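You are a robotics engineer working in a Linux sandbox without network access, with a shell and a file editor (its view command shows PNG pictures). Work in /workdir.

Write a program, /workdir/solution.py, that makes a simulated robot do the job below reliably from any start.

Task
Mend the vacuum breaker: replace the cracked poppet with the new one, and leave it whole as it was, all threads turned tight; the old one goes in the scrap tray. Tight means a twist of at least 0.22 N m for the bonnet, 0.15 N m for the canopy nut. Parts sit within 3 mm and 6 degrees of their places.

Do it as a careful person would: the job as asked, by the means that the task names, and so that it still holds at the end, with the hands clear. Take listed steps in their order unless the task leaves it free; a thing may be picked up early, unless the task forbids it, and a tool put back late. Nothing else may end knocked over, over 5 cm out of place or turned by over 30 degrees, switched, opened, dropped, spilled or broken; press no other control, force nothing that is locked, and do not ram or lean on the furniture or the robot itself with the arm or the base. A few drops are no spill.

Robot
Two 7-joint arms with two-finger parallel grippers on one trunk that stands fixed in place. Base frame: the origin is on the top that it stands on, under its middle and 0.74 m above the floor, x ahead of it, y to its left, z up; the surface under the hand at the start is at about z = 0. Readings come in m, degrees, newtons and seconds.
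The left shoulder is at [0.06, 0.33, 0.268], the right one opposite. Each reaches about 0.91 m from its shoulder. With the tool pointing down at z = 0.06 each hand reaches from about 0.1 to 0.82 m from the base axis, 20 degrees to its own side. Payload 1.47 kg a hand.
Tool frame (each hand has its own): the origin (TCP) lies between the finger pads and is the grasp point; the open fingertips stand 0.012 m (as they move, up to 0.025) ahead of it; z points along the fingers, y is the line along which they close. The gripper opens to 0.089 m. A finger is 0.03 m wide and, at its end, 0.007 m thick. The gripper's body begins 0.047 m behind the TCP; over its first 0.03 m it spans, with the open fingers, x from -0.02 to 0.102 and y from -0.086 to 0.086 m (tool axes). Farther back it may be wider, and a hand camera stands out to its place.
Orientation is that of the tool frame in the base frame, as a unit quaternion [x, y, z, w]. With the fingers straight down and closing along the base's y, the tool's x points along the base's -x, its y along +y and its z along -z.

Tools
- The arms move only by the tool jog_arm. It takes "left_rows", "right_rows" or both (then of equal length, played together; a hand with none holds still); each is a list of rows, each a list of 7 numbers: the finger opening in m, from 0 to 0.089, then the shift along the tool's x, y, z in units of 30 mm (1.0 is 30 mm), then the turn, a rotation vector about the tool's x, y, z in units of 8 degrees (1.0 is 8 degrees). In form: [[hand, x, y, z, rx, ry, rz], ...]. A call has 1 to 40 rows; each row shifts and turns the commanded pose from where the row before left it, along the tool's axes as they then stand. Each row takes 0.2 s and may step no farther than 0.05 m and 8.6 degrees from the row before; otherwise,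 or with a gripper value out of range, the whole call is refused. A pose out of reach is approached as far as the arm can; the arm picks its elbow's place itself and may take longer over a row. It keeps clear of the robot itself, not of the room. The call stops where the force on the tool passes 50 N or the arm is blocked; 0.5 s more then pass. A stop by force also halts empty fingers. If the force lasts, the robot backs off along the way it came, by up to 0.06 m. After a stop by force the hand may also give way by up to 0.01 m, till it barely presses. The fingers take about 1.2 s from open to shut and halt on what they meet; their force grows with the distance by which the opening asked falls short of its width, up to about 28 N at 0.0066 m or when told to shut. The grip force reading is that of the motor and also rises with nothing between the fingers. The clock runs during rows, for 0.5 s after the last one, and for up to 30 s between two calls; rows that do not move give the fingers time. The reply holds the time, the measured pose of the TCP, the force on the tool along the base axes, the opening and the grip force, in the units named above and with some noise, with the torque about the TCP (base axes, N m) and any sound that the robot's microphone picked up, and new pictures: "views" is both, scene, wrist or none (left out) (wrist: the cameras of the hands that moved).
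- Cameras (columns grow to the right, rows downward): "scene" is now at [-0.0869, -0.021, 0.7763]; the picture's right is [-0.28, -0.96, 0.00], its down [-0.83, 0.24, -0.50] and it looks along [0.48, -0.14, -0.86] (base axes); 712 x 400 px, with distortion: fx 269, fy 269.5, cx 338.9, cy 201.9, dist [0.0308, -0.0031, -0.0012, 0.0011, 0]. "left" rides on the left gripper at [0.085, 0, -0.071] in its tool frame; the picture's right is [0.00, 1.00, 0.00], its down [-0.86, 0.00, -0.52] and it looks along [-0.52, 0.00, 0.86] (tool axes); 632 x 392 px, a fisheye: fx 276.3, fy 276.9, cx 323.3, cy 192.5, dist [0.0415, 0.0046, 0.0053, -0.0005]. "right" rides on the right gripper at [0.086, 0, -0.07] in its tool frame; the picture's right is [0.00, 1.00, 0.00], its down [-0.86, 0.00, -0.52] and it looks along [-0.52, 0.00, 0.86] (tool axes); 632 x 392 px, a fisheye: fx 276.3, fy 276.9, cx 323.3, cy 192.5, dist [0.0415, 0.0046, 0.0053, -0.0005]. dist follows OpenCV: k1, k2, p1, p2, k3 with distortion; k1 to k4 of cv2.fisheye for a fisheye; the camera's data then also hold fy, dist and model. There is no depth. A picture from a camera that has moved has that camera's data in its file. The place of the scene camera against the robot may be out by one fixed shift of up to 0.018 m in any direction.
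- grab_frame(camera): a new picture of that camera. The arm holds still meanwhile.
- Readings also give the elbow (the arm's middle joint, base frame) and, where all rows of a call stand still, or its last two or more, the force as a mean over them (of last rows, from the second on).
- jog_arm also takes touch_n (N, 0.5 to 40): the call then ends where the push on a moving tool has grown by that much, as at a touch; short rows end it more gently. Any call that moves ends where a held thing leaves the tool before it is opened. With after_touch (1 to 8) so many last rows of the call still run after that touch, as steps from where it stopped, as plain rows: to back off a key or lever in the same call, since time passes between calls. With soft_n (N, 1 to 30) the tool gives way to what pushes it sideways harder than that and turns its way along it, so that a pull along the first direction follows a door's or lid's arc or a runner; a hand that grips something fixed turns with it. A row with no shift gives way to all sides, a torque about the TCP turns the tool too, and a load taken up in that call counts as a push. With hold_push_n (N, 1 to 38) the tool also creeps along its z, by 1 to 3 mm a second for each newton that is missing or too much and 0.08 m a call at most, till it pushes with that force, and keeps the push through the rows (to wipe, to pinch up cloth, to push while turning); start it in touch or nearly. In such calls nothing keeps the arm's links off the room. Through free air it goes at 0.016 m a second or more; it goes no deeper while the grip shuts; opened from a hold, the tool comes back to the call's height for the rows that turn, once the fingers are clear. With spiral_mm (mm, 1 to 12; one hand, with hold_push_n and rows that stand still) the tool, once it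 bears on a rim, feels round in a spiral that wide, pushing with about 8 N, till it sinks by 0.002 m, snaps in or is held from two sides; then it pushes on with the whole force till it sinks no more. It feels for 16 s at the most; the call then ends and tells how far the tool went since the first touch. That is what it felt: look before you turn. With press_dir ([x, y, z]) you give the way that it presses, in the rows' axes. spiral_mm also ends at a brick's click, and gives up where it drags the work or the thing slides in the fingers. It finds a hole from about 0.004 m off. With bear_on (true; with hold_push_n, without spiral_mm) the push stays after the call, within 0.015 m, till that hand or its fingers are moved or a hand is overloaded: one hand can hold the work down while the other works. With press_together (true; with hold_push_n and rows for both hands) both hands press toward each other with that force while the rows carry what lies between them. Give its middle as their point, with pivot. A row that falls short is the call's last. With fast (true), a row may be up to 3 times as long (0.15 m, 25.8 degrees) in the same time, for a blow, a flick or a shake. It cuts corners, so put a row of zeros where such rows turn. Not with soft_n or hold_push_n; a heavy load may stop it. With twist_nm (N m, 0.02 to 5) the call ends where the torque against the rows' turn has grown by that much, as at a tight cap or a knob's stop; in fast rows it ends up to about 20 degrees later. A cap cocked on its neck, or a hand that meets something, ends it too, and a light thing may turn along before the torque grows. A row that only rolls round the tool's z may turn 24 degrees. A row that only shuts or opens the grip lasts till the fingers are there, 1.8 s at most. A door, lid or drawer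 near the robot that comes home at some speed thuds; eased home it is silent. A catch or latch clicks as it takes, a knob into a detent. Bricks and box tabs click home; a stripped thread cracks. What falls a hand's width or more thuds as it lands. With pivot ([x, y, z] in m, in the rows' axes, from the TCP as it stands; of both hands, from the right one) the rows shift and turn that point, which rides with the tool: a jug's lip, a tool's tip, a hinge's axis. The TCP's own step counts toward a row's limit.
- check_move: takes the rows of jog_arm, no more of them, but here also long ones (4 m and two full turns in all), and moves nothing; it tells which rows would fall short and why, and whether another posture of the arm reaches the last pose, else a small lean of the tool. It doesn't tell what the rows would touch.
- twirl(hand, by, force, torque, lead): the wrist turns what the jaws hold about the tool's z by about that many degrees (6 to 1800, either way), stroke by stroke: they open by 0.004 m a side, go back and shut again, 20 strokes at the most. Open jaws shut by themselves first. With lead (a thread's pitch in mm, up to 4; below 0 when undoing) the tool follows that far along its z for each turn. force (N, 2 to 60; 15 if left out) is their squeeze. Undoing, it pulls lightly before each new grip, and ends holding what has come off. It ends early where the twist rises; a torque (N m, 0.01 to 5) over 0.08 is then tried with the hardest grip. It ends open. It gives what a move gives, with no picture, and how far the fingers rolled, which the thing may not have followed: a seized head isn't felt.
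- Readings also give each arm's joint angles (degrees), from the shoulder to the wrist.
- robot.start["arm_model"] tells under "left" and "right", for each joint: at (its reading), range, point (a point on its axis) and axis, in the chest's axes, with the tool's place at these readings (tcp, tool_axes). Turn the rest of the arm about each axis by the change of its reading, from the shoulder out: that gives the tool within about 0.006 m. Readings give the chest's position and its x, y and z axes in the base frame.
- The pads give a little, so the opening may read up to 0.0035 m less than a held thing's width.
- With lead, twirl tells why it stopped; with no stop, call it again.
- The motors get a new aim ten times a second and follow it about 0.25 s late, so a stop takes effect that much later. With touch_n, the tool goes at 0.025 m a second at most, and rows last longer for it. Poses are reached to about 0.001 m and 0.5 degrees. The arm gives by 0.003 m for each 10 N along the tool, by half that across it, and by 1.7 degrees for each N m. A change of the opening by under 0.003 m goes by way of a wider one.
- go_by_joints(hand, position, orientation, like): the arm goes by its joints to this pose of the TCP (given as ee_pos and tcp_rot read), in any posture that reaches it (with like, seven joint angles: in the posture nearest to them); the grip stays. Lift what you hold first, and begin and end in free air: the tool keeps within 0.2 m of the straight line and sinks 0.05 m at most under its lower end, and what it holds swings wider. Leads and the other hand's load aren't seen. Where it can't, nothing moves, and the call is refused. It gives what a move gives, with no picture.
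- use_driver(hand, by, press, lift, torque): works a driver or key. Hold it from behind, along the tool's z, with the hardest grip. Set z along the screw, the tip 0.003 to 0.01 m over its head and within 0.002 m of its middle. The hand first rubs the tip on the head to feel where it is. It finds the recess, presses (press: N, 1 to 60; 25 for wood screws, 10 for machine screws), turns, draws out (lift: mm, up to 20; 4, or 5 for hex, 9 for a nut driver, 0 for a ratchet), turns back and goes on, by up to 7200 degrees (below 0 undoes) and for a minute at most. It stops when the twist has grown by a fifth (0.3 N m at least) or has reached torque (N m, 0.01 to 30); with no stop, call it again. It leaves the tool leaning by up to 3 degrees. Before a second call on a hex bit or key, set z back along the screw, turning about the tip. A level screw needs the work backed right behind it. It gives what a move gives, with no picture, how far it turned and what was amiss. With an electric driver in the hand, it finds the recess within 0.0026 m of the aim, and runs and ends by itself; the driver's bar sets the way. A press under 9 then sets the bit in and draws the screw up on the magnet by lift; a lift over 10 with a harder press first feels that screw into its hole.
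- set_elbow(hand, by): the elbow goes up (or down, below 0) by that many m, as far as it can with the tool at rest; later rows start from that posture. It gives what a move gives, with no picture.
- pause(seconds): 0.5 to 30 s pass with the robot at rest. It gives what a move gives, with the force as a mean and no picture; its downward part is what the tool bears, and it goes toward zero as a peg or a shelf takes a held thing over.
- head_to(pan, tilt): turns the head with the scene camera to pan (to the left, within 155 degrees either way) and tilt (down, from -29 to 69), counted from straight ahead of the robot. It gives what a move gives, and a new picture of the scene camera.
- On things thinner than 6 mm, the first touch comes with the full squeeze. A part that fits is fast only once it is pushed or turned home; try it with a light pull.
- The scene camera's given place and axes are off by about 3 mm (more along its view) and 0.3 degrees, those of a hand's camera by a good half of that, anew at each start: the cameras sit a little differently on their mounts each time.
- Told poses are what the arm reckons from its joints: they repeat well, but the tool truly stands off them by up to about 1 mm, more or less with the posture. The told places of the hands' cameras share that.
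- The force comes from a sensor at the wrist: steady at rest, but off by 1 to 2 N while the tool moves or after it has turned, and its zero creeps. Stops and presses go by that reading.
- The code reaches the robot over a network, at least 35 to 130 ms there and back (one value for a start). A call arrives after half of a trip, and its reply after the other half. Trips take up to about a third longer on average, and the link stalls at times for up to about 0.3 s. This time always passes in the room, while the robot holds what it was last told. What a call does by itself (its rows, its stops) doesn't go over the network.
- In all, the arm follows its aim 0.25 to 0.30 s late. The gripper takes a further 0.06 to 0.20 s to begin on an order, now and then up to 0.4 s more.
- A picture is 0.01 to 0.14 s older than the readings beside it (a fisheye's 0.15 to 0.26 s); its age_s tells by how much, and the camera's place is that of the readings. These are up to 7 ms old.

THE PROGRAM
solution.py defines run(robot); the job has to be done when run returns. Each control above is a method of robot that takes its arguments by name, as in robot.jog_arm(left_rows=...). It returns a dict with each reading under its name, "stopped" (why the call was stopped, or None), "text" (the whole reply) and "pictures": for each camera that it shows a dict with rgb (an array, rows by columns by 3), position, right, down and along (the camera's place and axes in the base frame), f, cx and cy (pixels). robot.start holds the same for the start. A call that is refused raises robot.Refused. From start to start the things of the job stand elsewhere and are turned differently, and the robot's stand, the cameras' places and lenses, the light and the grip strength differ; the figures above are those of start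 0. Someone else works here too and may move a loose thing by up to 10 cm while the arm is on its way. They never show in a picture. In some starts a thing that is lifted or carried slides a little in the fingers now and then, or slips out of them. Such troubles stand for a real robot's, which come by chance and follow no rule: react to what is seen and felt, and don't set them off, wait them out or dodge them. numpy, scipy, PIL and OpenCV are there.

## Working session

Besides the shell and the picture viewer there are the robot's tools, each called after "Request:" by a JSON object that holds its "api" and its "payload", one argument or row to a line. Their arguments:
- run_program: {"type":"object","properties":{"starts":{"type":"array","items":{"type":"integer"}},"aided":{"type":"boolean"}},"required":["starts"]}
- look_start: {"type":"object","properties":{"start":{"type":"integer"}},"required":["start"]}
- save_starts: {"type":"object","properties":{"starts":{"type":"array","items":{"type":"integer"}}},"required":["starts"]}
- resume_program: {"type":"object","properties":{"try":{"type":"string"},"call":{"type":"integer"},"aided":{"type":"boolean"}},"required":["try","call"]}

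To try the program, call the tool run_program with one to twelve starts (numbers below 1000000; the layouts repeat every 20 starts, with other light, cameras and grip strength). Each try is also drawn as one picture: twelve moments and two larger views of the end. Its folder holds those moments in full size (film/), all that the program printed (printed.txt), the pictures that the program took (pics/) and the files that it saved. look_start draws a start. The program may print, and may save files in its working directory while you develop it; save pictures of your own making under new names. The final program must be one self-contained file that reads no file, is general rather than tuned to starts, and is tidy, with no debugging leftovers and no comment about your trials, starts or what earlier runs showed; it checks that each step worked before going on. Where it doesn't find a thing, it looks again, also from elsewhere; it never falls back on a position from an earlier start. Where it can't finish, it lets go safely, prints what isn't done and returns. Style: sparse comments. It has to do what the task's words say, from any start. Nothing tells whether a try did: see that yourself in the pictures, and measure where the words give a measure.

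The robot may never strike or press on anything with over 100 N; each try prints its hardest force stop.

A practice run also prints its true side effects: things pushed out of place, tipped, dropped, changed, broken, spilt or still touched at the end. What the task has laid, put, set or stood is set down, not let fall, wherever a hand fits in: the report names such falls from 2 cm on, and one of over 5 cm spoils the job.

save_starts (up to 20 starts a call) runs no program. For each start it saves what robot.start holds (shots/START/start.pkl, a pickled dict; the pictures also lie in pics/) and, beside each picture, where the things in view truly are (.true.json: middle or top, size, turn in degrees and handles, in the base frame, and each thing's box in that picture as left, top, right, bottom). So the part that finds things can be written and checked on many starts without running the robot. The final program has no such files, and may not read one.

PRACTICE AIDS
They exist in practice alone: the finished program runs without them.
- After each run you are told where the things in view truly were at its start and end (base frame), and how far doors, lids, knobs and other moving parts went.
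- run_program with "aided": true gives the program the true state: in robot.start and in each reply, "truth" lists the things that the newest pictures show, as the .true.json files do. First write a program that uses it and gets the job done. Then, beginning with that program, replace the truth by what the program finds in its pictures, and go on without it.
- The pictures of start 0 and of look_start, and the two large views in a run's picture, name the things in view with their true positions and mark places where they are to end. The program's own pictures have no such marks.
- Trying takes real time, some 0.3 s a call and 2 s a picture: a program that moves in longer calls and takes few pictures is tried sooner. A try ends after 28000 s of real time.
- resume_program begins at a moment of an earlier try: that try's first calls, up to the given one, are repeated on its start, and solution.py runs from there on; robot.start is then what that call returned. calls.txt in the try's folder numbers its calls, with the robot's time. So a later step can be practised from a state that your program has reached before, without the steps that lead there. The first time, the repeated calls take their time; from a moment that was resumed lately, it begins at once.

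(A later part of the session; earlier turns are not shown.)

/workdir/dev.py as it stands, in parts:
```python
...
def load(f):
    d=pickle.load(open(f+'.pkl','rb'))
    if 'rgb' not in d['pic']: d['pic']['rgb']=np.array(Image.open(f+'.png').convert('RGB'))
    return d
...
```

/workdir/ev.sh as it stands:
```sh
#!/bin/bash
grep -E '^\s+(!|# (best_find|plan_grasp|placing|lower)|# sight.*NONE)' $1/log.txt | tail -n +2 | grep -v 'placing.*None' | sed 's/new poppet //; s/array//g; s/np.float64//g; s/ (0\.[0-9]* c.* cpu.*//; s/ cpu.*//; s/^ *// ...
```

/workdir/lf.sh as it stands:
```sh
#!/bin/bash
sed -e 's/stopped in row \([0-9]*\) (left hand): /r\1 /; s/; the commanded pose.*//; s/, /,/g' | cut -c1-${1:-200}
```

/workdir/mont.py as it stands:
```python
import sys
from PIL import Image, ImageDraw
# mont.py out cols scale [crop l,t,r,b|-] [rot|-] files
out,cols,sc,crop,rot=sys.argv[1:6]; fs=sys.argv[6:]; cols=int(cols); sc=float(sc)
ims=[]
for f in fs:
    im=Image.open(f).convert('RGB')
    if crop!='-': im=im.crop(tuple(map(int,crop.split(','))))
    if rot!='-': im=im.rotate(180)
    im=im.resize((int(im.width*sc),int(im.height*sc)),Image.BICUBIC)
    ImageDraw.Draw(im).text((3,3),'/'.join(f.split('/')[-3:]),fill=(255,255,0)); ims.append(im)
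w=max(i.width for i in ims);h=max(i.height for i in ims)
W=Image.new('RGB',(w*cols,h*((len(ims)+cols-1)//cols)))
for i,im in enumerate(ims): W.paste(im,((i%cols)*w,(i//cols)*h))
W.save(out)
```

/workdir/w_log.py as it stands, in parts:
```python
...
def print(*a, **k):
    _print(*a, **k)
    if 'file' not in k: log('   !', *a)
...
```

Request:
{"api": "run_program", "payload": {
  "starts": [0,3,8,18],
  "aided": true
}}

```text
start 0: the program ran to its end; ended at 153 s after 980 calls; force stops 0; side effects: vb poppet is still touched; picture: runs/017_start0/film.png
truly, at the start (base frame, m): new poppet middle [0.144, -0.197, 0.029], turned 83.0 degrees; canopy middle [0.42, -0.173, 0.14], turned -90.0 degrees; canopy nut middle [0.42, -0.173, 0.167], turned -90.0 degrees; scrap top [0.307, -0.138, 0.004], turned 58.0 degrees; handle flange middle [0.265, -0.008, 0.019], turned -90.0 degrees; blue cartridge middle [0.345, -0.008, 0.025], turned -90.0 degrees; faucet handle middle [0.425, -0.008, 0.017], turned -90.0 degrees; bonnet nut middle [0.345, 0.067, 0.011], turned -90.0 degrees; scrap tray middle [0.307, -0.138, 0.014], turned 58.0 degrees; seat seal middle [0.265, 0.067, 0.005], turned -90.0 degrees; red button middle [0.425, 0.067, 0.008], turned -90.0 degrees; spout cap middle [0.5, 0.062, 0.01], turned -90.0 degrees; swivel spout middle [0.285, 0.24, 0.053], turned 0.0 degrees
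truly, at the end (base frame, m): new poppet middle [0.144, -0.198, 0.075], turned 84.0 degrees; canopy middle [0.42, -0.173, 0.14], turned -90.0 degrees; bonnet middle [0.42, -0.173, 0.139], turned -90.0 degrees; canopy nut middle [0.42, -0.173, 0.167], turned -90.0 degrees; scrap top [0.307, -0.138, 0.004], turned 58.0 degrees; scrap tray middle [0.307, -0.138, 0.014], turned 58.0 degrees; handle flange middle [0.265, -0.008, 0.019], turned -90.0 degrees; blue cartridge middle [0.345, -0.008, 0.025], turned -90.0 degrees; seat seal middle [0.265, 0.067, 0.005], turned -90.0 degrees; bonnet nut middle [0.345, 0.067, 0.011], turned -90.0 degrees; faucet handle middle [0.425, -0.008, 0.017], turned -90.0 degrees; red button middle [0.425, 0.067, 0.008], turned -90.0 degrees
 is no free spot for the {part.name}")
<run_path>.Trouble: there is no free spot for the new poppet

start 3: the program ran to its end; ended at 304 s after 245 calls; force stops 0; side effects: vb poppet is still touched; picture: runs/017_start3/film.png
truly, at the start (base frame, m): new poppet middle [0.203, -0.125, 0.029], turned -178.0 degrees; canopy middle [0.37, -0.073, 0.14], turned -90.0 degrees; bonnet middle [0.37, -0.073, 0.139], turned -90.0 degrees; canopy nut middle [0.37, -0.073, 0.167], turned -90.0 degrees; scrap top [0.255, -0.014, 0.004], turned 70.0 degrees; faucet handle middle [0.375, 0.092, 0.017], turned -90.0 degrees; blue cartridge middle [0.295, 0.092, 0.025], turned -90.0 degrees; red button middle [0.375, 0.167, 0.008], turned -90.0 degrees; spout cap middle [0.45, 0.162, 0.01], turned -90.0 degrees; leaflet middle [0.571, -0.172, 0.133], turned -98.0 degrees; bonnet nut middle [0.295, 0.167, 0.011], turned -90.0 degrees; scrap tray middle [0.255, -0.014, 0.014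], turned 70.0 degrees; handle flange middle [0.215, 0.092, 0.019], turned -90.0 degrees; seat seal middle [0.215, 0.167, 0.005], turned -90.0 degrees; swivel spout middle [0.235, 0.34, 0.053], turned 0.0 degrees; leaflet middle [0.591, 0.367, 0.133], turned -90.0 degrees
truly, at the end (base frame, m): new poppet middle [0.243, -0.154, 0.069], turned -55.0 degrees; canopy middle [0.37, -0.073, 0.14], turned -90.0 degrees; bonnet middle [0.37, -0.073, 0.139], turned -90.0 degrees; canopy nut middle [0.37, -0.073, 0.167], turned -90.0 degrees; scrap top [0.255, -0.014, 0.004], turned 70.0 degrees; scrap tray middle [0.255, -0.014, 0.014], turned 70.0 degrees; handle flange middle [0.215, 0.092, 0.019], turned -90.0 degrees; blue cartridge middle [0.295, 0.092, 0.025], turned -90.0 degrees; faucet handle middle [0.375, 0.092, 0.017], turned -90.0 degrees; leaflet middle [0.571, -0.172, 0.133], turned -98.0 degrees; seat seal middle [0.215, 0.167, 0.005], turned -90.0 degrees; bonnet nut middle [0.295, 0.167, 0.011], turned -90.0 degrees; red button middle [0.375, 0.167, 0.008], turned -90.0 degrees; spout cap middle [0.45, 0.162, 0.01], turned -90.0 degrees
Trying again: the new poppet is not in the fingers.
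 in topple
    else: raise Halt('no spot')
          ^^^^^^^^^^^^^^^^^^^^^
<run_path>.Halt: no spot

start 8: the program ran to its end; ended at 859 s after 542 calls; force stops 0; side effects: none; picture: runs/017_start8/film.png
truly, at the start (base frame, m): new poppet middle [0.17, -0.28, 0.029], turned -40.0 degrees; canopy middle [0.37, -0.173, 0.14], turned -90.0 degrees; canopy nut middle [0.37, -0.173, 0.167], turned -90.0 degrees; scrap top [0.23, -0.123, 0.004], turned -90.0 degrees; blue cartridge middle [0.295, -0.008, 0.025], turned -90.0 degrees; faucet handle middle [0.375, -0.008, 0.017], turned -90.0 degrees; handle flange middle [0.215, -0.008, 0.019], turned -90.0 degrees; bonnet nut middle [0.295, 0.067, 0.011], turned -90.0 degrees; scrap tray middle [0.23, -0.123, 0.014], turned -90.0 degrees; red button middle [0.375, 0.067, 0.008], turned -90.0 degrees; seat seal middle [0.215, 0.067, 0.005], turned -90.0 degrees; spout cap middle [0.45, 0.062, 0.01], turned -90.0 degrees; swivel spout middle [0.235, 0.24, 0.053], turned 0.0 degrees
truly, at the end (base frame, m): new poppet middle [0.265, -0.24, 0.029], turned -1.0 degrees; canopy middle [0.37, -0.173, 0.14], turned -90.0 degrees; bonnet middle [0.37, -0.173, 0.139], turned -90.0 degrees; canopy nut middle [0.37, -0.173, 0.167], turned -90.0 degrees; scrap top [0.23, -0.123, 0.004], turned -90.0 degrees; scrap tray middle [0.23, -0.123, 0.014], turned -90.0 degrees; handle flange middle [0.215, -0.008, 0.019], turned -90.0 degrees; blue cartridge middle [0.295, -0.008, 0.025], turned -90.0 degrees; faucet handle middle [0.375, -0.008, 0.017], turned -90.0 degrees; leaflet middle [0.59, -0.26, 0.133], turned -87.0 degrees; bonnet nut middle [0.295, 0.067, 0.011], turned -90.0 degrees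; seat seal middle [0.215, 0.067, 0.005], turned -90.0 degrees; red button middle [0.375, 0.067, 0.008], turned -90.0 degrees; spout cap middle [0.45, 0.062, 0.01], turned -90.0 degrees
Trying again: the new poppet is not in the fingers.

start 18: the program ran to its end; ended at 259 s after 221 calls; force stops 0; side effects: vb canopy is still touched; picture: runs/017_start18/film.png
truly, at the start (base frame, m): new poppet middle [0.418, -0.259, 0.029], turned -91.0 degrees; canopy middle [0.42, -0.073, 0.14], turned -90.0 degrees; bonnet middle [0.42, -0.073, 0.139], turned -90.0 degrees; canopy nut middle [0.42, -0.073, 0.167], turned -90.0 degrees; scrap top [0.28, -0.023, 0.004], turned -90.0 degrees; faucet handle middle [0.425, 0.092, 0.017], turned -90.0 degrees; blue cartridge middle [0.345, 0.092, 0.025], turned -90.0 degrees; handle flange middle [0.265, 0.092, 0.019], turned -90.0 degrees; scrap tray middle [0.28, -0.023, 0.014], turned -90.0 degrees; bonnet nut middle [0.345, 0.167, 0.011], turned -90.0 degrees; red button middle [0.425, 0.167, 0.008], turned -90.0 degrees; spout cap middle [0.5, 0.162, 0.01], turned -90.0 degrees; seat seal middle [0.265, 0.167, 0.005], turned -90.0 degrees; leaflet middle [0.612, -0.176, 0.133], turned -96.0 degrees; swivel spout middle [0.285, 0.34, 0.053], turned 0.0 degrees
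truly, at the end (base frame, m): new poppet middle [0.315, -0.14, 0.029], turned -109.0 degrees; canopy middle [0.42, -0.073, 0.14], turned -90.0 degrees; bonnet middle [0.42, -0.073, 0.139], turned -90.0 degrees; canopy nut middle [0.42, -0.073, 0.167], turned -90.0 degrees; scrap top [0.28, -0.023, 0.004], turned -90.0 degrees; scrap tray middle [0.28, -0.023, 0.014], turned -90.0 degrees; blue cartridge middle [0.345, 0.092, 0.025], turned -90.0 degrees; handle flange middle [0.265, 0.092, 0.019], turned -90.0 degrees; faucet handle middle [0.425, 0.092, 0.017], turned -90.0 degrees; leaflet middle [0.612, -0.176, 0.133], turned -96.0 degrees; bonnet nut middle [0.345, 0.167, 0.011], turned -90.0 degrees; seat seal middle [0.265, 0.167, 0.005], turned -90.0 degrees; red button middle [0.425, 0.167, 0.008], turned -90.0 degrees; spout cap middle [0.5, 0.162, 0.01], turned -90.0 degrees
Trying again: the new poppet is not in the fingers.
                            ^^^^^^^^^^^
AttributeError: 'NoneType' object has no attribute 'radius'
```

```bash
cd /workdir; for s in 3 8 18; do echo == $s; ./ev.sh runs/017_start$s | grep -v '^# lower -[01]' | cut -c1-105; done; grep 'check left' runs/017_start0/log.txt | cut -c1-220 | sed -n '2,4p'; grep -v check runs/017_start0/log.txt | grep seize.move | tail -1 | ./lf.sh
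```

```text
== 3
# plan_grasp (([ 0.2025,-0.1244, 0.065 ]),-135,0,0.034,(0.0),False)
# placing_aim (([ 0.265,-0.145, 0.   ]),0,(-120,0))
! DROPPED [0.244,-0.132,0.015] 108
# best_find mid [ 0.2439 -0.1322  0.015 ] lean 108 err [-0.1 -0.2 -0. ] tilt 108 s0.39 c0.79 e0.42
# plan_grasp (([ 0.2511,-0.1156, 0.027 ]),133,0,0.034,(10.2),False)
# placing_aim (([ 0.265,-0.145, 0.   ]),-75,(0,-75))
# lower 22.7
# placing_aim (([ 0.27,-0.19, 0.  ]),-75,(59,-75))
# lower -4.9
# best_find mid [ 0.3083 -0.199   0.033 ] lean 9 err [ 0.3 -1.   1. ] tilt 9 s0.43 c0.82 e0.45
# plan_grasp (([ 0.3056,-0.2004, 0.0693]),-75,0,0.034,(2.0),False)
! Trying again: the is not in the fingers.
# best_find mid [ 0.3094 -0.1978  0.0326] lean 9 err [0.4 0.2 0.6] tilt 9 s0.53 c0.84 e0.54
# plan_grasp (([ 0.3068,-0.1994, 0.069 ]),-75,0,0.034,(2.0),False)
# placing_aim (([ 0.265,-0.145, 0.   ]),-9,(30,-9))
# best_find mid [ 0.2647 -0.144   0.029 ] lean 0 err [-0.3  0.   0. ] tilt 0 s0.64 c0.93 e0.60
# plan_grasp (([ 0.2647,-0.144 , 0.065 ]),-90,0,0.034,(0.0),False)
! RECOVERED 0 159 0
# placing_aim (([ 0.265,-0.145, 0.   ]),0,(-90,0))
!  in topple
== 8
# plan_grasp (([ 0.1707,-0.2797, 0.068 ]),90,15,0.034,(3.0),False)
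# plan_grasp (([ 0.2109,-0.3675, 0.065 ]),90,0,0.034,(0.0),False)
# placing_aim (([ 0.265,-0.24 , 0.   ]),0,(-90,0))
! DROPPED [0.174,-0.243,0.015] 108
# best_find mid [ 0.1746 -0.2425  0.015 ] lean 108 err [ 0.6  0.5 -0. ] tilt 108 s0.40 c0.83 e0.41
# plan_grasp (([ 0.1926,-0.2178, 0.0311]),130,30,0.034,(4.8),False)
# sight NONE truth ([0.174,-0.243,0.015],108)
# best_find mid [ 0.1745 -0.2424  0.0166] lean 115 err [0.5 0.6 1.6] tilt 108 s0.52 c0.83 e0.53
# plan_grasp (([ 0.191 ,-0.2177, 0.0311]),133,30,0.034,(10.5),False)
# sight NONE truth ([0.174,-0.243,0.015],108)
# best_find mid [ 0.174  -0.2428  0.0157] lean 115 err [-0.   0.2  0.7] tilt 108 s0.51 c0.85 e0.51
# plan_grasp (([ 0.1905,-0.2182, 0.0311]),133,30,0.034,(14.6),False)
# plan_grasp (([ 0.1794,-0.2351, 0.027 ]),131,0,0.034,(12.1),False)
# placing_aim (([ 0.33 ,-0.065, 0.   ]),-64,(43,-64))
# lower 1.5
# best_find mid [ 0.3278 -0.0622  0.029 ] lean 0 err [0.8 0.8 0. ] tilt 0 s0.38 c0.94 e0.35
# plan_grasp (([ 0.3278,-0.0622, 0.065 ]),-90,0,0.034,(0.0),False)
! RECOVERED 0 136 1
# placing_aim (([ 0.265,-0.24 , 0.   ]),0,(-90,0))
! DROPPED [0.232,-0.264,0.024] 85
# best_find mid [ 0.2254 -0.2518  0.015 ] lean 108 err [ 0.4  0.2 -0. ] tilt 108 s0.51 c0.81 e0.53
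# plan_grasp (([ 0.2348,-0.2679, 0.0572]),-76,0,0.028,(12.0),True)
# best_find mid [ 0.2244 -0.2512  0.015 ] lean 108 err [-0.6  0.8 -0. ] tilt 108 s0.62 c0.82 e0.64
# plan_grasp (([ 0.2329,-0.2679, 0.0602]),104,-15,0.028,(13.0),True)
# best_find mid [ 0.2252 -0.2503  0.015 ] lean 108 err [ 0.2  0.7 -0. ] tilt 108 s0.60 c0.83 e0.61
# plan_grasp (([ 0.2341,-0.2667, 0.0572]),-78,0,0.028,(16.0),True)
# best_find mid [ 0.2245 -0.25    0.015 ] lean 108 err [-0.5  1.  -0. ] tilt 108 s0.63 c0.81 e0.65
# plan_grasp (([ 0.2324,-0.267 , 0.0602]),102,-15,0.028,(17.0),True)
# best_find mid [ 0.2253 -0.2491  0.015 ] lean 108 err [-0.7  0.9 -0. ] tilt 108 s0.62 c0.82 e0.64
# plan_grasp (([ 0.2111,-0.2221, 0.0311]),12,-30,0.034,(16.0),False)
# placing_aim (([ 0.265,-0.24 , 0.   ]),30,(-62,30))
# lower 0.1
# best_find mid [ 0.2598 -0.2463  0.029 ] lean 0 err [ 0.8 -0.3  0. ] tilt 0 s0.56 c0.90 e0.54
# plan_grasp (([ 0.2598,-0.2463, 0.065 ]),-75,0,0.034,(0.0),False)
! RECOVERED 1 193 1
# placing_aim (([ 0.265,-0.24 , 0.   ]),0,(-90,0))
! DROPPED [0.217,-0.253,0.015] 108
# best_find mid [ 0.2172 -0.2521  0.015 ] lean 108 err [ 0.2  0.9 -0. ] tilt 108 s0.39 c0.79 e0.41
# plan_grasp (([ 0.2166,-0.2708, 0.0572]),74,0,0.028,(12.0),True)
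# placing_aim (([ 0.235,-0.27 , 0.   ]),0,(60,0))
# best_find mid [ 0.2413 -0.2497  0.015 ] lean 108 err [ 0.3  0.3 -0. ] tilt 108 s0.53 c0.81 e0.55
# plan_grasp (([ 0.2479,-0.2198, 0.0311]),149,30,0.034,(4.8),False)
# placing_aim (([ 0.265,-0.24 , 0.   ]),-75,(-16,-75))
! Trying again: the is not in the fingers.
# best_find mid [ 0.2289 -0.1149  0.015 ] lean 108 err [-2.1  2.1 -4. ] tilt 108 s0.37 c0.54 e0.53
# plan_grasp (([ 0.2284,-0.1336, 0.0572]),-112,0,0.028,(12.0),True)
# placing_aim (([ 0.235,-0.27 , 0.   ]),0,(-105,0))
# lower -4.8
# best_find mid [ 0.2314 -0.2418  0.015 ] lean 108 err [ 0.4  0.2 -0. ] tilt 108 s0.32 c0.78 e0.34
# plan_grasp (([ 0.2318,-0.2605, 0.0572]),-105,0,0.028,(12.0),True)
# best_find mid [ 0.2318 -0.2413  0.015 ] lean 108 err [ 0.8 -0.3 -0. ] tilt 108 s0.31 c0.78 e0.33
# plan_grasp (([ 0.2321,-0.26  , 0.0572]),75,0,0.028,(12.0),True)
# best_find mid [ 0.2312 -0.2396  0.015 ] lean 108 err [ 0.2  0.4 -0. ] tilt 108 s0.35 c0.78 e0.38
# plan_grasp (([ 0.2321,-0.2583, 0.0572]),-103,0,0.028,(16.0),True)
# best_find mid [ 0.2315 -0.2394  0.015 ] lean 108 err [ 0.5  0.6 -0. ] tilt 108 s0.33 c0.80 e0.34
# plan_grasp (([ 0.2324,-0.2581, 0.0572]),76,0,0.028,(16.0),True)
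# best_find mid [ 0.2309 -0.2385  0.015 ] lean 108 err [ 0.9  0.5 -0. ] tilt 108 s0.37 c0.80 e0.39
# plan_grasp (([ 0.2291,-0.208 , 0.0311]),-14,-30,0.034,(16.0),False)
# placing_aim (([ 0.265,-0.24 , 0.   ]),30,(-62,30))
# best_find mid [ 0.2586 -0.2457  0.029 ] lean 0 err [0.6 0.3 0. ] tilt 0 s0.55 c0.91 e0.52
# plan_grasp (([ 0.2586,-0.2457, 0.065 ]),-75,0,0.034,(0.0),False)
! RECOVERED 2 316 1
# placing_aim (([ 0.265,-0.24 , 0.   ]),0,(-90,0))
== 18
# plan_grasp (([ 0.4172,-0.2578, 0.065 ]),-75,0,0.034,(0.0),False)
# placing_aim (([ 0.315,-0.14 , 0.   ]),0,(-90,0))
! DROPPED [0.338,-0.202,0.015] 108
# best_find mid [ 0.3375 -0.2017  0.015 ] lean 108 err [-0.5  0.3 -0. ] tilt 108 s0.33 c0.81 e0.34
# plan_grasp (([ 0.3108,-0.1869, 0.0311]),-145,30,0.034,(4.8),False)
# sight NONE truth ([0.338,-0.202,0.015],108)
# best_find mid [ 0.3376 -0.2016  0.015 ] lean 108 err [-0.4  0.4 -0. ] tilt 108 s0.34 c0.81 e0.35
# plan_grasp (([ 0.3108,-0.187 , 0.0311]),-144,30,0.034,(8.8),False)
# placing_aim (([ 0.315,-0.14 , 0.   ]),-75,(16,-75))
! Trying again: the is not in the fingers.
# best_find mid [ 0.3193 -0.1421  0.029 ] lean 0 err [-0.7  0.9  0. ] tilt 0 s0.54 c0.91 e0.51
# plan_grasp (([ 0.3193,-0.1421, 0.065 ]),30,0,0.034,(0.0),False)
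! RECOVERED 0 107 0
# placing_aim (([ 0.315,-0.14 , 0.   ]),0,(30,0))
!                             ^^^^^^^^^^^
54    check left hand would fall short: row 1 (row 1: the arm would meet the other arm; short by 0.02 m and 0.0 degrees; another posture of the arm reaches the last pose)
55    check left hand would fall short: row 1 (row 1: the arm would meet the other arm; short by 0.02 m and 0.0 degrees; another posture of the arm reaches the last pose)
56    check left hand would fall short: row 1 (row 1: the arm would meet the other arm; short by 0.02 m and 0.0 degrees; another posture of the arm reaches the last pose)
52 78.6 new work_a.pick.seize.move [0.145,-0.1978,0.1103] q7 -79.6 F [0.0,0.2,-0.6] Tz 0.0 o 0.0141  new:[0.144,-0.198,0.075],83,1  
```

```bash
cd /workdir && f() { sed 's/work_a.//; s/pick.//; s/ cpu.*//; s/ Tz [-0-9.]*//' | ./lf.sh 175; }; grep -B5 -A4 'lower 22.7' runs/017_start3/log.txt | f; echo; grep -B7 -m1 'not in the fingers' runs/017_start8/log.txt | grep -v 'check left'| f; echo;  grep -B5 -m1 'not in the fingers' runs/017_start18/log.txt | grep -v 'check left'| f; echo; grep -B3 -m1 'not in the fingers' runs/017_start3/log.txt | f; echo; grep -A11 'True) cpu' runs/017_start8/log.txt | grep -A1 'set_grip.rest.*0.05[0-9]*\] q7' | grep 'o 0.0[01]' | f; ls runs/017_start8/*sight* | sed -n 4,12p | tr '\n' ' '; grep -B1 'sight.*NONE' runs/017_start{8,18}/log.txt | cut -c1-60
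```

```text
93 149.2 new park.travel [0.2665,-0.1528,0.1424] q7 175.2 F [1.16,0.19,-1.06] o 0.014  new:[0.277,-0.174,0.116],142,10  
94 150.0 new park.spot_is_free.bench_view.look.rest [0.2665,-0.1529,0.1426] q7 175.2 F [1.18,0.29,-1.08] o 0.014  new:[0.277,-0.174,0.116],142,10  
   # spot_is_free (np.True_,array([ 0.265,-0.145, 0.   ]))
95 153.5 new park.set_down.lower [0.2644,-0.1537,0.0801] q7 175.3 F [-0.1,0.0,-0.1] o 0.014  new:[0.275,-0.175,0.053],142,10  
96 154.3 new park.set_down.lower.rest [0.2644,-0.1536,0.0802] q7 175.3 F [-0.12,-0.01,-0.12] o 0.014  new:[0.275,-0.175,0.054],142,10  
   # lower 22.7
97 155.0 new park.set_down.move [0.2638,-0.1534,0.1004] q7 175.8 F [-0.3,-0.2,0.0] o 0.014  new:[0.274,-0.175,0.074],143,10  
98 155.8 new park.set_down.inspect_held.look.rest [0.2639,-0.1537,0.1004] q7 175.8 F [-0.25,-0.27,-0.11] o 0.014   
   # fit_held new poppet mid [ 0.265  -0.156   0.0737] lean 32 err [-9.  19.  -0.3] tilt 10 s0.08 c0.15 e0.27 moved [-1.8  3.8 -6.5]
99    check left hand would fall short: row 4,8 (row 4: joint 5,7 at its end (1 is at the shoulder); short by 0.008 m and 1.0 degrees; another posture of the arm reaches the l

   # sight new poppet mid [ 0.2411 -0.2512  0.015 ] lean 108 err [ 0.1 -1.2 -0. ] tilt 108 (0.22 c0.43 e0.38 [ 0.235 -0.278  0.024] l108)
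396 601.2 new seize.set_grip.rest [0.2471,-0.2191,0.0329] q7 97.4 F [-0.02,0.06,0.46] o 0.0123  new:[0.24,-0.25,0.015],-24,108  
397 603.1 new seize.move [0.2565,-0.1746,0.111] q7 103.8 F [0.1,0.0,-0.4] o 0.0123  new:[0.251,-0.206,0.093],-21,108  
   # placing_aim (array([ 0.265,-0.24 , 0.   ]),-75,(-16,-75))
400 606.0 new park.travel [0.2568,-0.1773,0.1372] q7 91.2 F [0.1,0.2,0.3] o 0.0  new:[0.231,-0.117,0.019],-25,108 STOP r4 the held thing left the tool
401 607.6 new park.travel.rest [0.2566,-0.1768,0.1366] q7 91.2 F [0.15,0.17,0.12] o 0.0   
   ! Trying again: the new poppet is not in the fingers.

108 184.1 new park.travel [0.2996,-0.123,0.1435] q7 -25.0 F [0.7,0.2,-2.8] o 0.0136  new:[0.317,-0.14,0.119],-108,3  ['hardest press of base,trunk or arm so far: 53 N']
109 184.9 new park.spot_is_free.bench_view.look.rest [0.2995,-0.1231,0.1434] q7 -25.0 F [0.68,0.11,-2.72] o 0.0136  new:[0.317,-0.141,0.119],-108,3  ['hardest press of base,tr
   # spot_is_free (np.True_,array([ 0.315,-0.14 , 0.   ]))
110 188.6 new park.set_down.lower [0.2987,-0.1243,0.0753] q7 -23.5 F [0.3,-0.3,-0.1] o 0.0  new:[0.32,-0.143,0.029],-109,0 STOP r16 the held thing left the tool
111 189.4 new park.set_down.lower.rest [0.299,-0.1243,0.0753] q7 -23.5 F [0.2,-0.33,-0.09] o 0.0   ['hardest press of base,trunk or arm so far: 53 N']
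   ! Trying again: the new poppet is not in the fingers.

   # sight new poppet mid [ 0.3084 -0.1988  0.033 ] lean 9 err [ 0.4 -0.8  1. ] tilt 9 (0.51 c0.77 e0.55 [ 0.313 -0.197  0.004] l9)
122 197.1 new seize.set_grip.rest [0.3062,-0.2004,0.0694] q7 -68.2 F [0.18,-0.24,0.03] o 0.014   
123 198.2 new seize.move [0.3063,-0.2001,0.11] q7 -68.9 F [0.1,-0.2,-0.2] o 0.0  new:[0.309,-0.198,0.032],-155,9  
   ! Trying again: the new poppet is not in the fingers.

243 328.1 new seize.set_grip.rest [0.2352,-0.2676,0.058] q7 -96.1 F [0.17,-0.12,0.49] o 0.0112  new:[0.224,-0.252,0.016],158,105  
277 387.4 new seize.set_grip.rest [0.2335,-0.2676,0.0578] q7 -60.8 F [0.09,-0.17,0.74] o 0.0112  new:[0.224,-0.25,0.016],156,105  
373 557.4 new seize.set_grip.rest [0.2162,-0.2721,0.0576] q7 80.5 F [-0.09,-0.13,1.1] o 0.0108  new:[0.217,-0.251,0.018],-8,101  
374 558.8 new seize.move [0.2161,-0.2706,0.1095] q7 79.7 F [-0.1,0.0,-0.2] o 0.0108  new:[0.217,-0.249,0.07],-7,100  
418 639.4 new seize.set_grip.rest [0.232,-0.134,0.0575] q7 -123.3 F [0.0,-0.2,0.57] o 0.0108  new:[0.23,-0.111,0.025],-7,94  
419 640.8 new seize.move [0.2318,-0.1338,0.1095] q7 -119.4 F [0.0,0.0,-0.6] o 0.0108  new:[0.229,-0.11,0.077],-6,94  
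441 680.7 new seize.set_grip.rest [0.2321,-0.2604,0.0574] q7 -116.6 F [-0.08,-0.17,0.62] o 0.0112  new:[0.231,-0.241,0.016],-19,104  
458 710.3 new seize.set_grip.rest [0.2332,-0.2598,0.0576] q7 50.4 F [0.08,-0.3,0.78] o 0.0112  new:[0.231,-0.24,0.016],-19,104  
475 740.5 new seize.set_grip.rest [0.2313,-0.2588,0.0579] q7 -114.2 F [-0.07,-0.05,0.47] o 0.0112  new:[0.231,-0.239,0.016],-18,105  
492 769.4 new seize.set_grip.rest [0.233,-0.2586,0.0578] q7 52.1 F [-0.2,-0.12,0.5] o 0.0112  new:[0.231,-0.239,0.016],-18,105  
runs/017_start8/v070_new_sight-bench_view.png runs/017_start8/v073_new_sight-bench_view.pkl runs/017_start8/v073_new_sight-bench_view.png runs/017_start8/v087_new_sight-bench_view.pkl runs/017_start8/v087_new_sight-bench_view.png runs/017_start8/v090_new_sight-bench_view.pkl runs/017_start8/v090_new_sight-bench_view.png runs/017_start8/v109_new_sight-bench_view.pkl runs/017_start8/v109_new_sight-bench_view.png runs/017_start8/log.txt-112 156.7 new work_a.pick.seize.sigh
runs/017_start8/log.txt:   # sight new poppet NONE truth ([0
--
runs/017_start8/log.txt-124 180.3 new work_a.pick.seize.sigh
runs/017_start8/log.txt:   # sight new poppet NONE truth ([0
--
runs/017_start18/log.txt-89 142.4 new work_a.pick.seize.sigh
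runs/017_start18/log.txt:   # sight new poppet NONE truth ([
```

```bash
cd /workdir && ls runs/017_start18/film | tr '\n' ' '; grep -E '^39[345] ' runs/017_start8/log.txt | ./lf.sh 200; python - <<'EOF'
import pickle,glob,numpy as np
s=pickle.load(open('shots/0/start.pkl','rb')); m=s['arm_model']['left']; P=np.array(m['point']); print(m['range'], np.linalg.norm(np.diff(np.vstack([P,m['tcp']]),axis=0),axis=1).round(3))
for f in sorted(glob.glob('runs/017_start18/v*.pkl'))[9:30:2]+glob.glob('runs/017_start18/v109*.pkl')+glob.glob('runs/017_start3/v094*.pkl'):
    r=pickle.load(open(f,'rb'))['r']; p=np.array(r['left_ee_pos']); print(f[17:21],p,round(np.hypot(p[0]-.06,p[1]-.33),2),r['left_joint angles'],r['left_elbow'])
EOF
python mont.py m.png 2 0.9 - - runs/017_start8/v112*.png runs/017_start18/v089*.png runs/017_start18/v109*.png $(ls runs/017_start18/film/* | sed -n 9p)
```

```text
00_0s.png 01_17s.png 02_36s.png 03_55s.png 04_71s.png 05_88s.png 06_115s.png 07_142s.png 08_167s.png 09_199s.png 10_233s.png 11_259s.png 393 594.4 new work_a.pick.seize.move [0.2571,-0.1748,0.1113] q7 104.0 F [-0.3,0.0,-0.7] Tz 0.0 o 0.034   
394 598.8 new work_a.pick.seize.move [0.2462,-0.2197,0.0328] q7 97.6 F [0.2,0.0,0.2] Tz -0.01 o 0.034   
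395 599.5 new work_a.pick.seize.sight.bench_view.look.rest [0.247,-0.219,0.0324] q7 97.4 F [0.06,0.08,0.18] Tz -0.01 o 0.034   
[[-175.0, 175.0], [-116.0, 118.0], [-175.0, 175.0], [-3.0, 181.0], [-175.0, 175.0], [-95.0, 178.0], [-175.0, 175.0]] [0.    0.293 0.052 0.351 0.    0.123 0.15 ]
v023 [ 0.2807 -0.1452  0.2205] 0.52 [45.5, 11.3, 21.2, 105.1, -4.5, 64.3, 3.0] [0.1201, 0.241, 0.5461]
v047 [ 0.4177 -0.2578  0.1103] 0.69 [49.2, 53.6, 17.7, 58.0, -14.9, 70.3, -68.6] [0.2211, 0.1181, 0.4021]
v055 [ 0.3157 -0.1389  0.1517] 0.53 [37.3, 18.2, 26.3, 108.8, -9.6, 55.0, -83.1] [0.1539, 0.2291, 0.532]
v066 [ 0.3122 -0.1411  0.0688] 0.53 [57.5, 30.3, 16.9, 106.3, -44.7, 60.4, -50.7] [0.15, 0.16, 0.4961]
v082 [ 0.3149 -0.2103  0.2195] 0.6 [85.8, 27.7, -27.4, 84.3, 13.0, 71.1, -127.8] [0.0971, 0.1551, 0.506]
v089 [ 0.3147 -0.1897  0.0314] 0.58 [96.7, 33.9, -32.4, 122.7, -26.0, 5.9, -111.0] [0.065, 0.1279, 0.4872]
v097 [ 0.275  -0.1697  0.221 ] 0.54 [107.8, 20.1, -47.6, 99.6, 16.3, 67.3, -11.2] [0.0559, 0.191, 0.531]
v104 [ 0.3128 -0.188   0.0322] 0.58 [95.4, 33.0, -31.3, 122.7, -30.9, 6.6, -107.1] [0.0692, 0.131, 0.4892]
v117 [ 0.3012 -0.1243  0.22  ] 0.51 [38.8, 52.7, 58.1, 58.5, 137.4, -87.8, -37.0] [0.2269, 0.1389, 0.424]
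v126 [ 0.32   -0.1416  0.1097] 0.54 [36.0, 66.7, 66.0, 61.7, 122.1, -81.8, -120.9] [0.256, 0.1278, 0.364]
v137 [ 0.3152 -0.1395  0.1514] 0.53 [36.5, 64.1, 68.2, 59.5, 123.2, -86.2, -122.0] [0.25, 0.1289, 0.3779]
v109 [ 0.2995 -0.1231  0.1434] 0.51 [37.0, 45.4, 41.3, 144.9, 26.1, -88.6, -25.0] [0.2279, 0.1598, 0.4458]
094_ [ 0.2665 -0.1529  0.1426] 0.53 [47.8, 6.7, 19.7, 146.6, -175.3, 47.0, 175.2] [0.1031, 0.2569, 0.5531]
```

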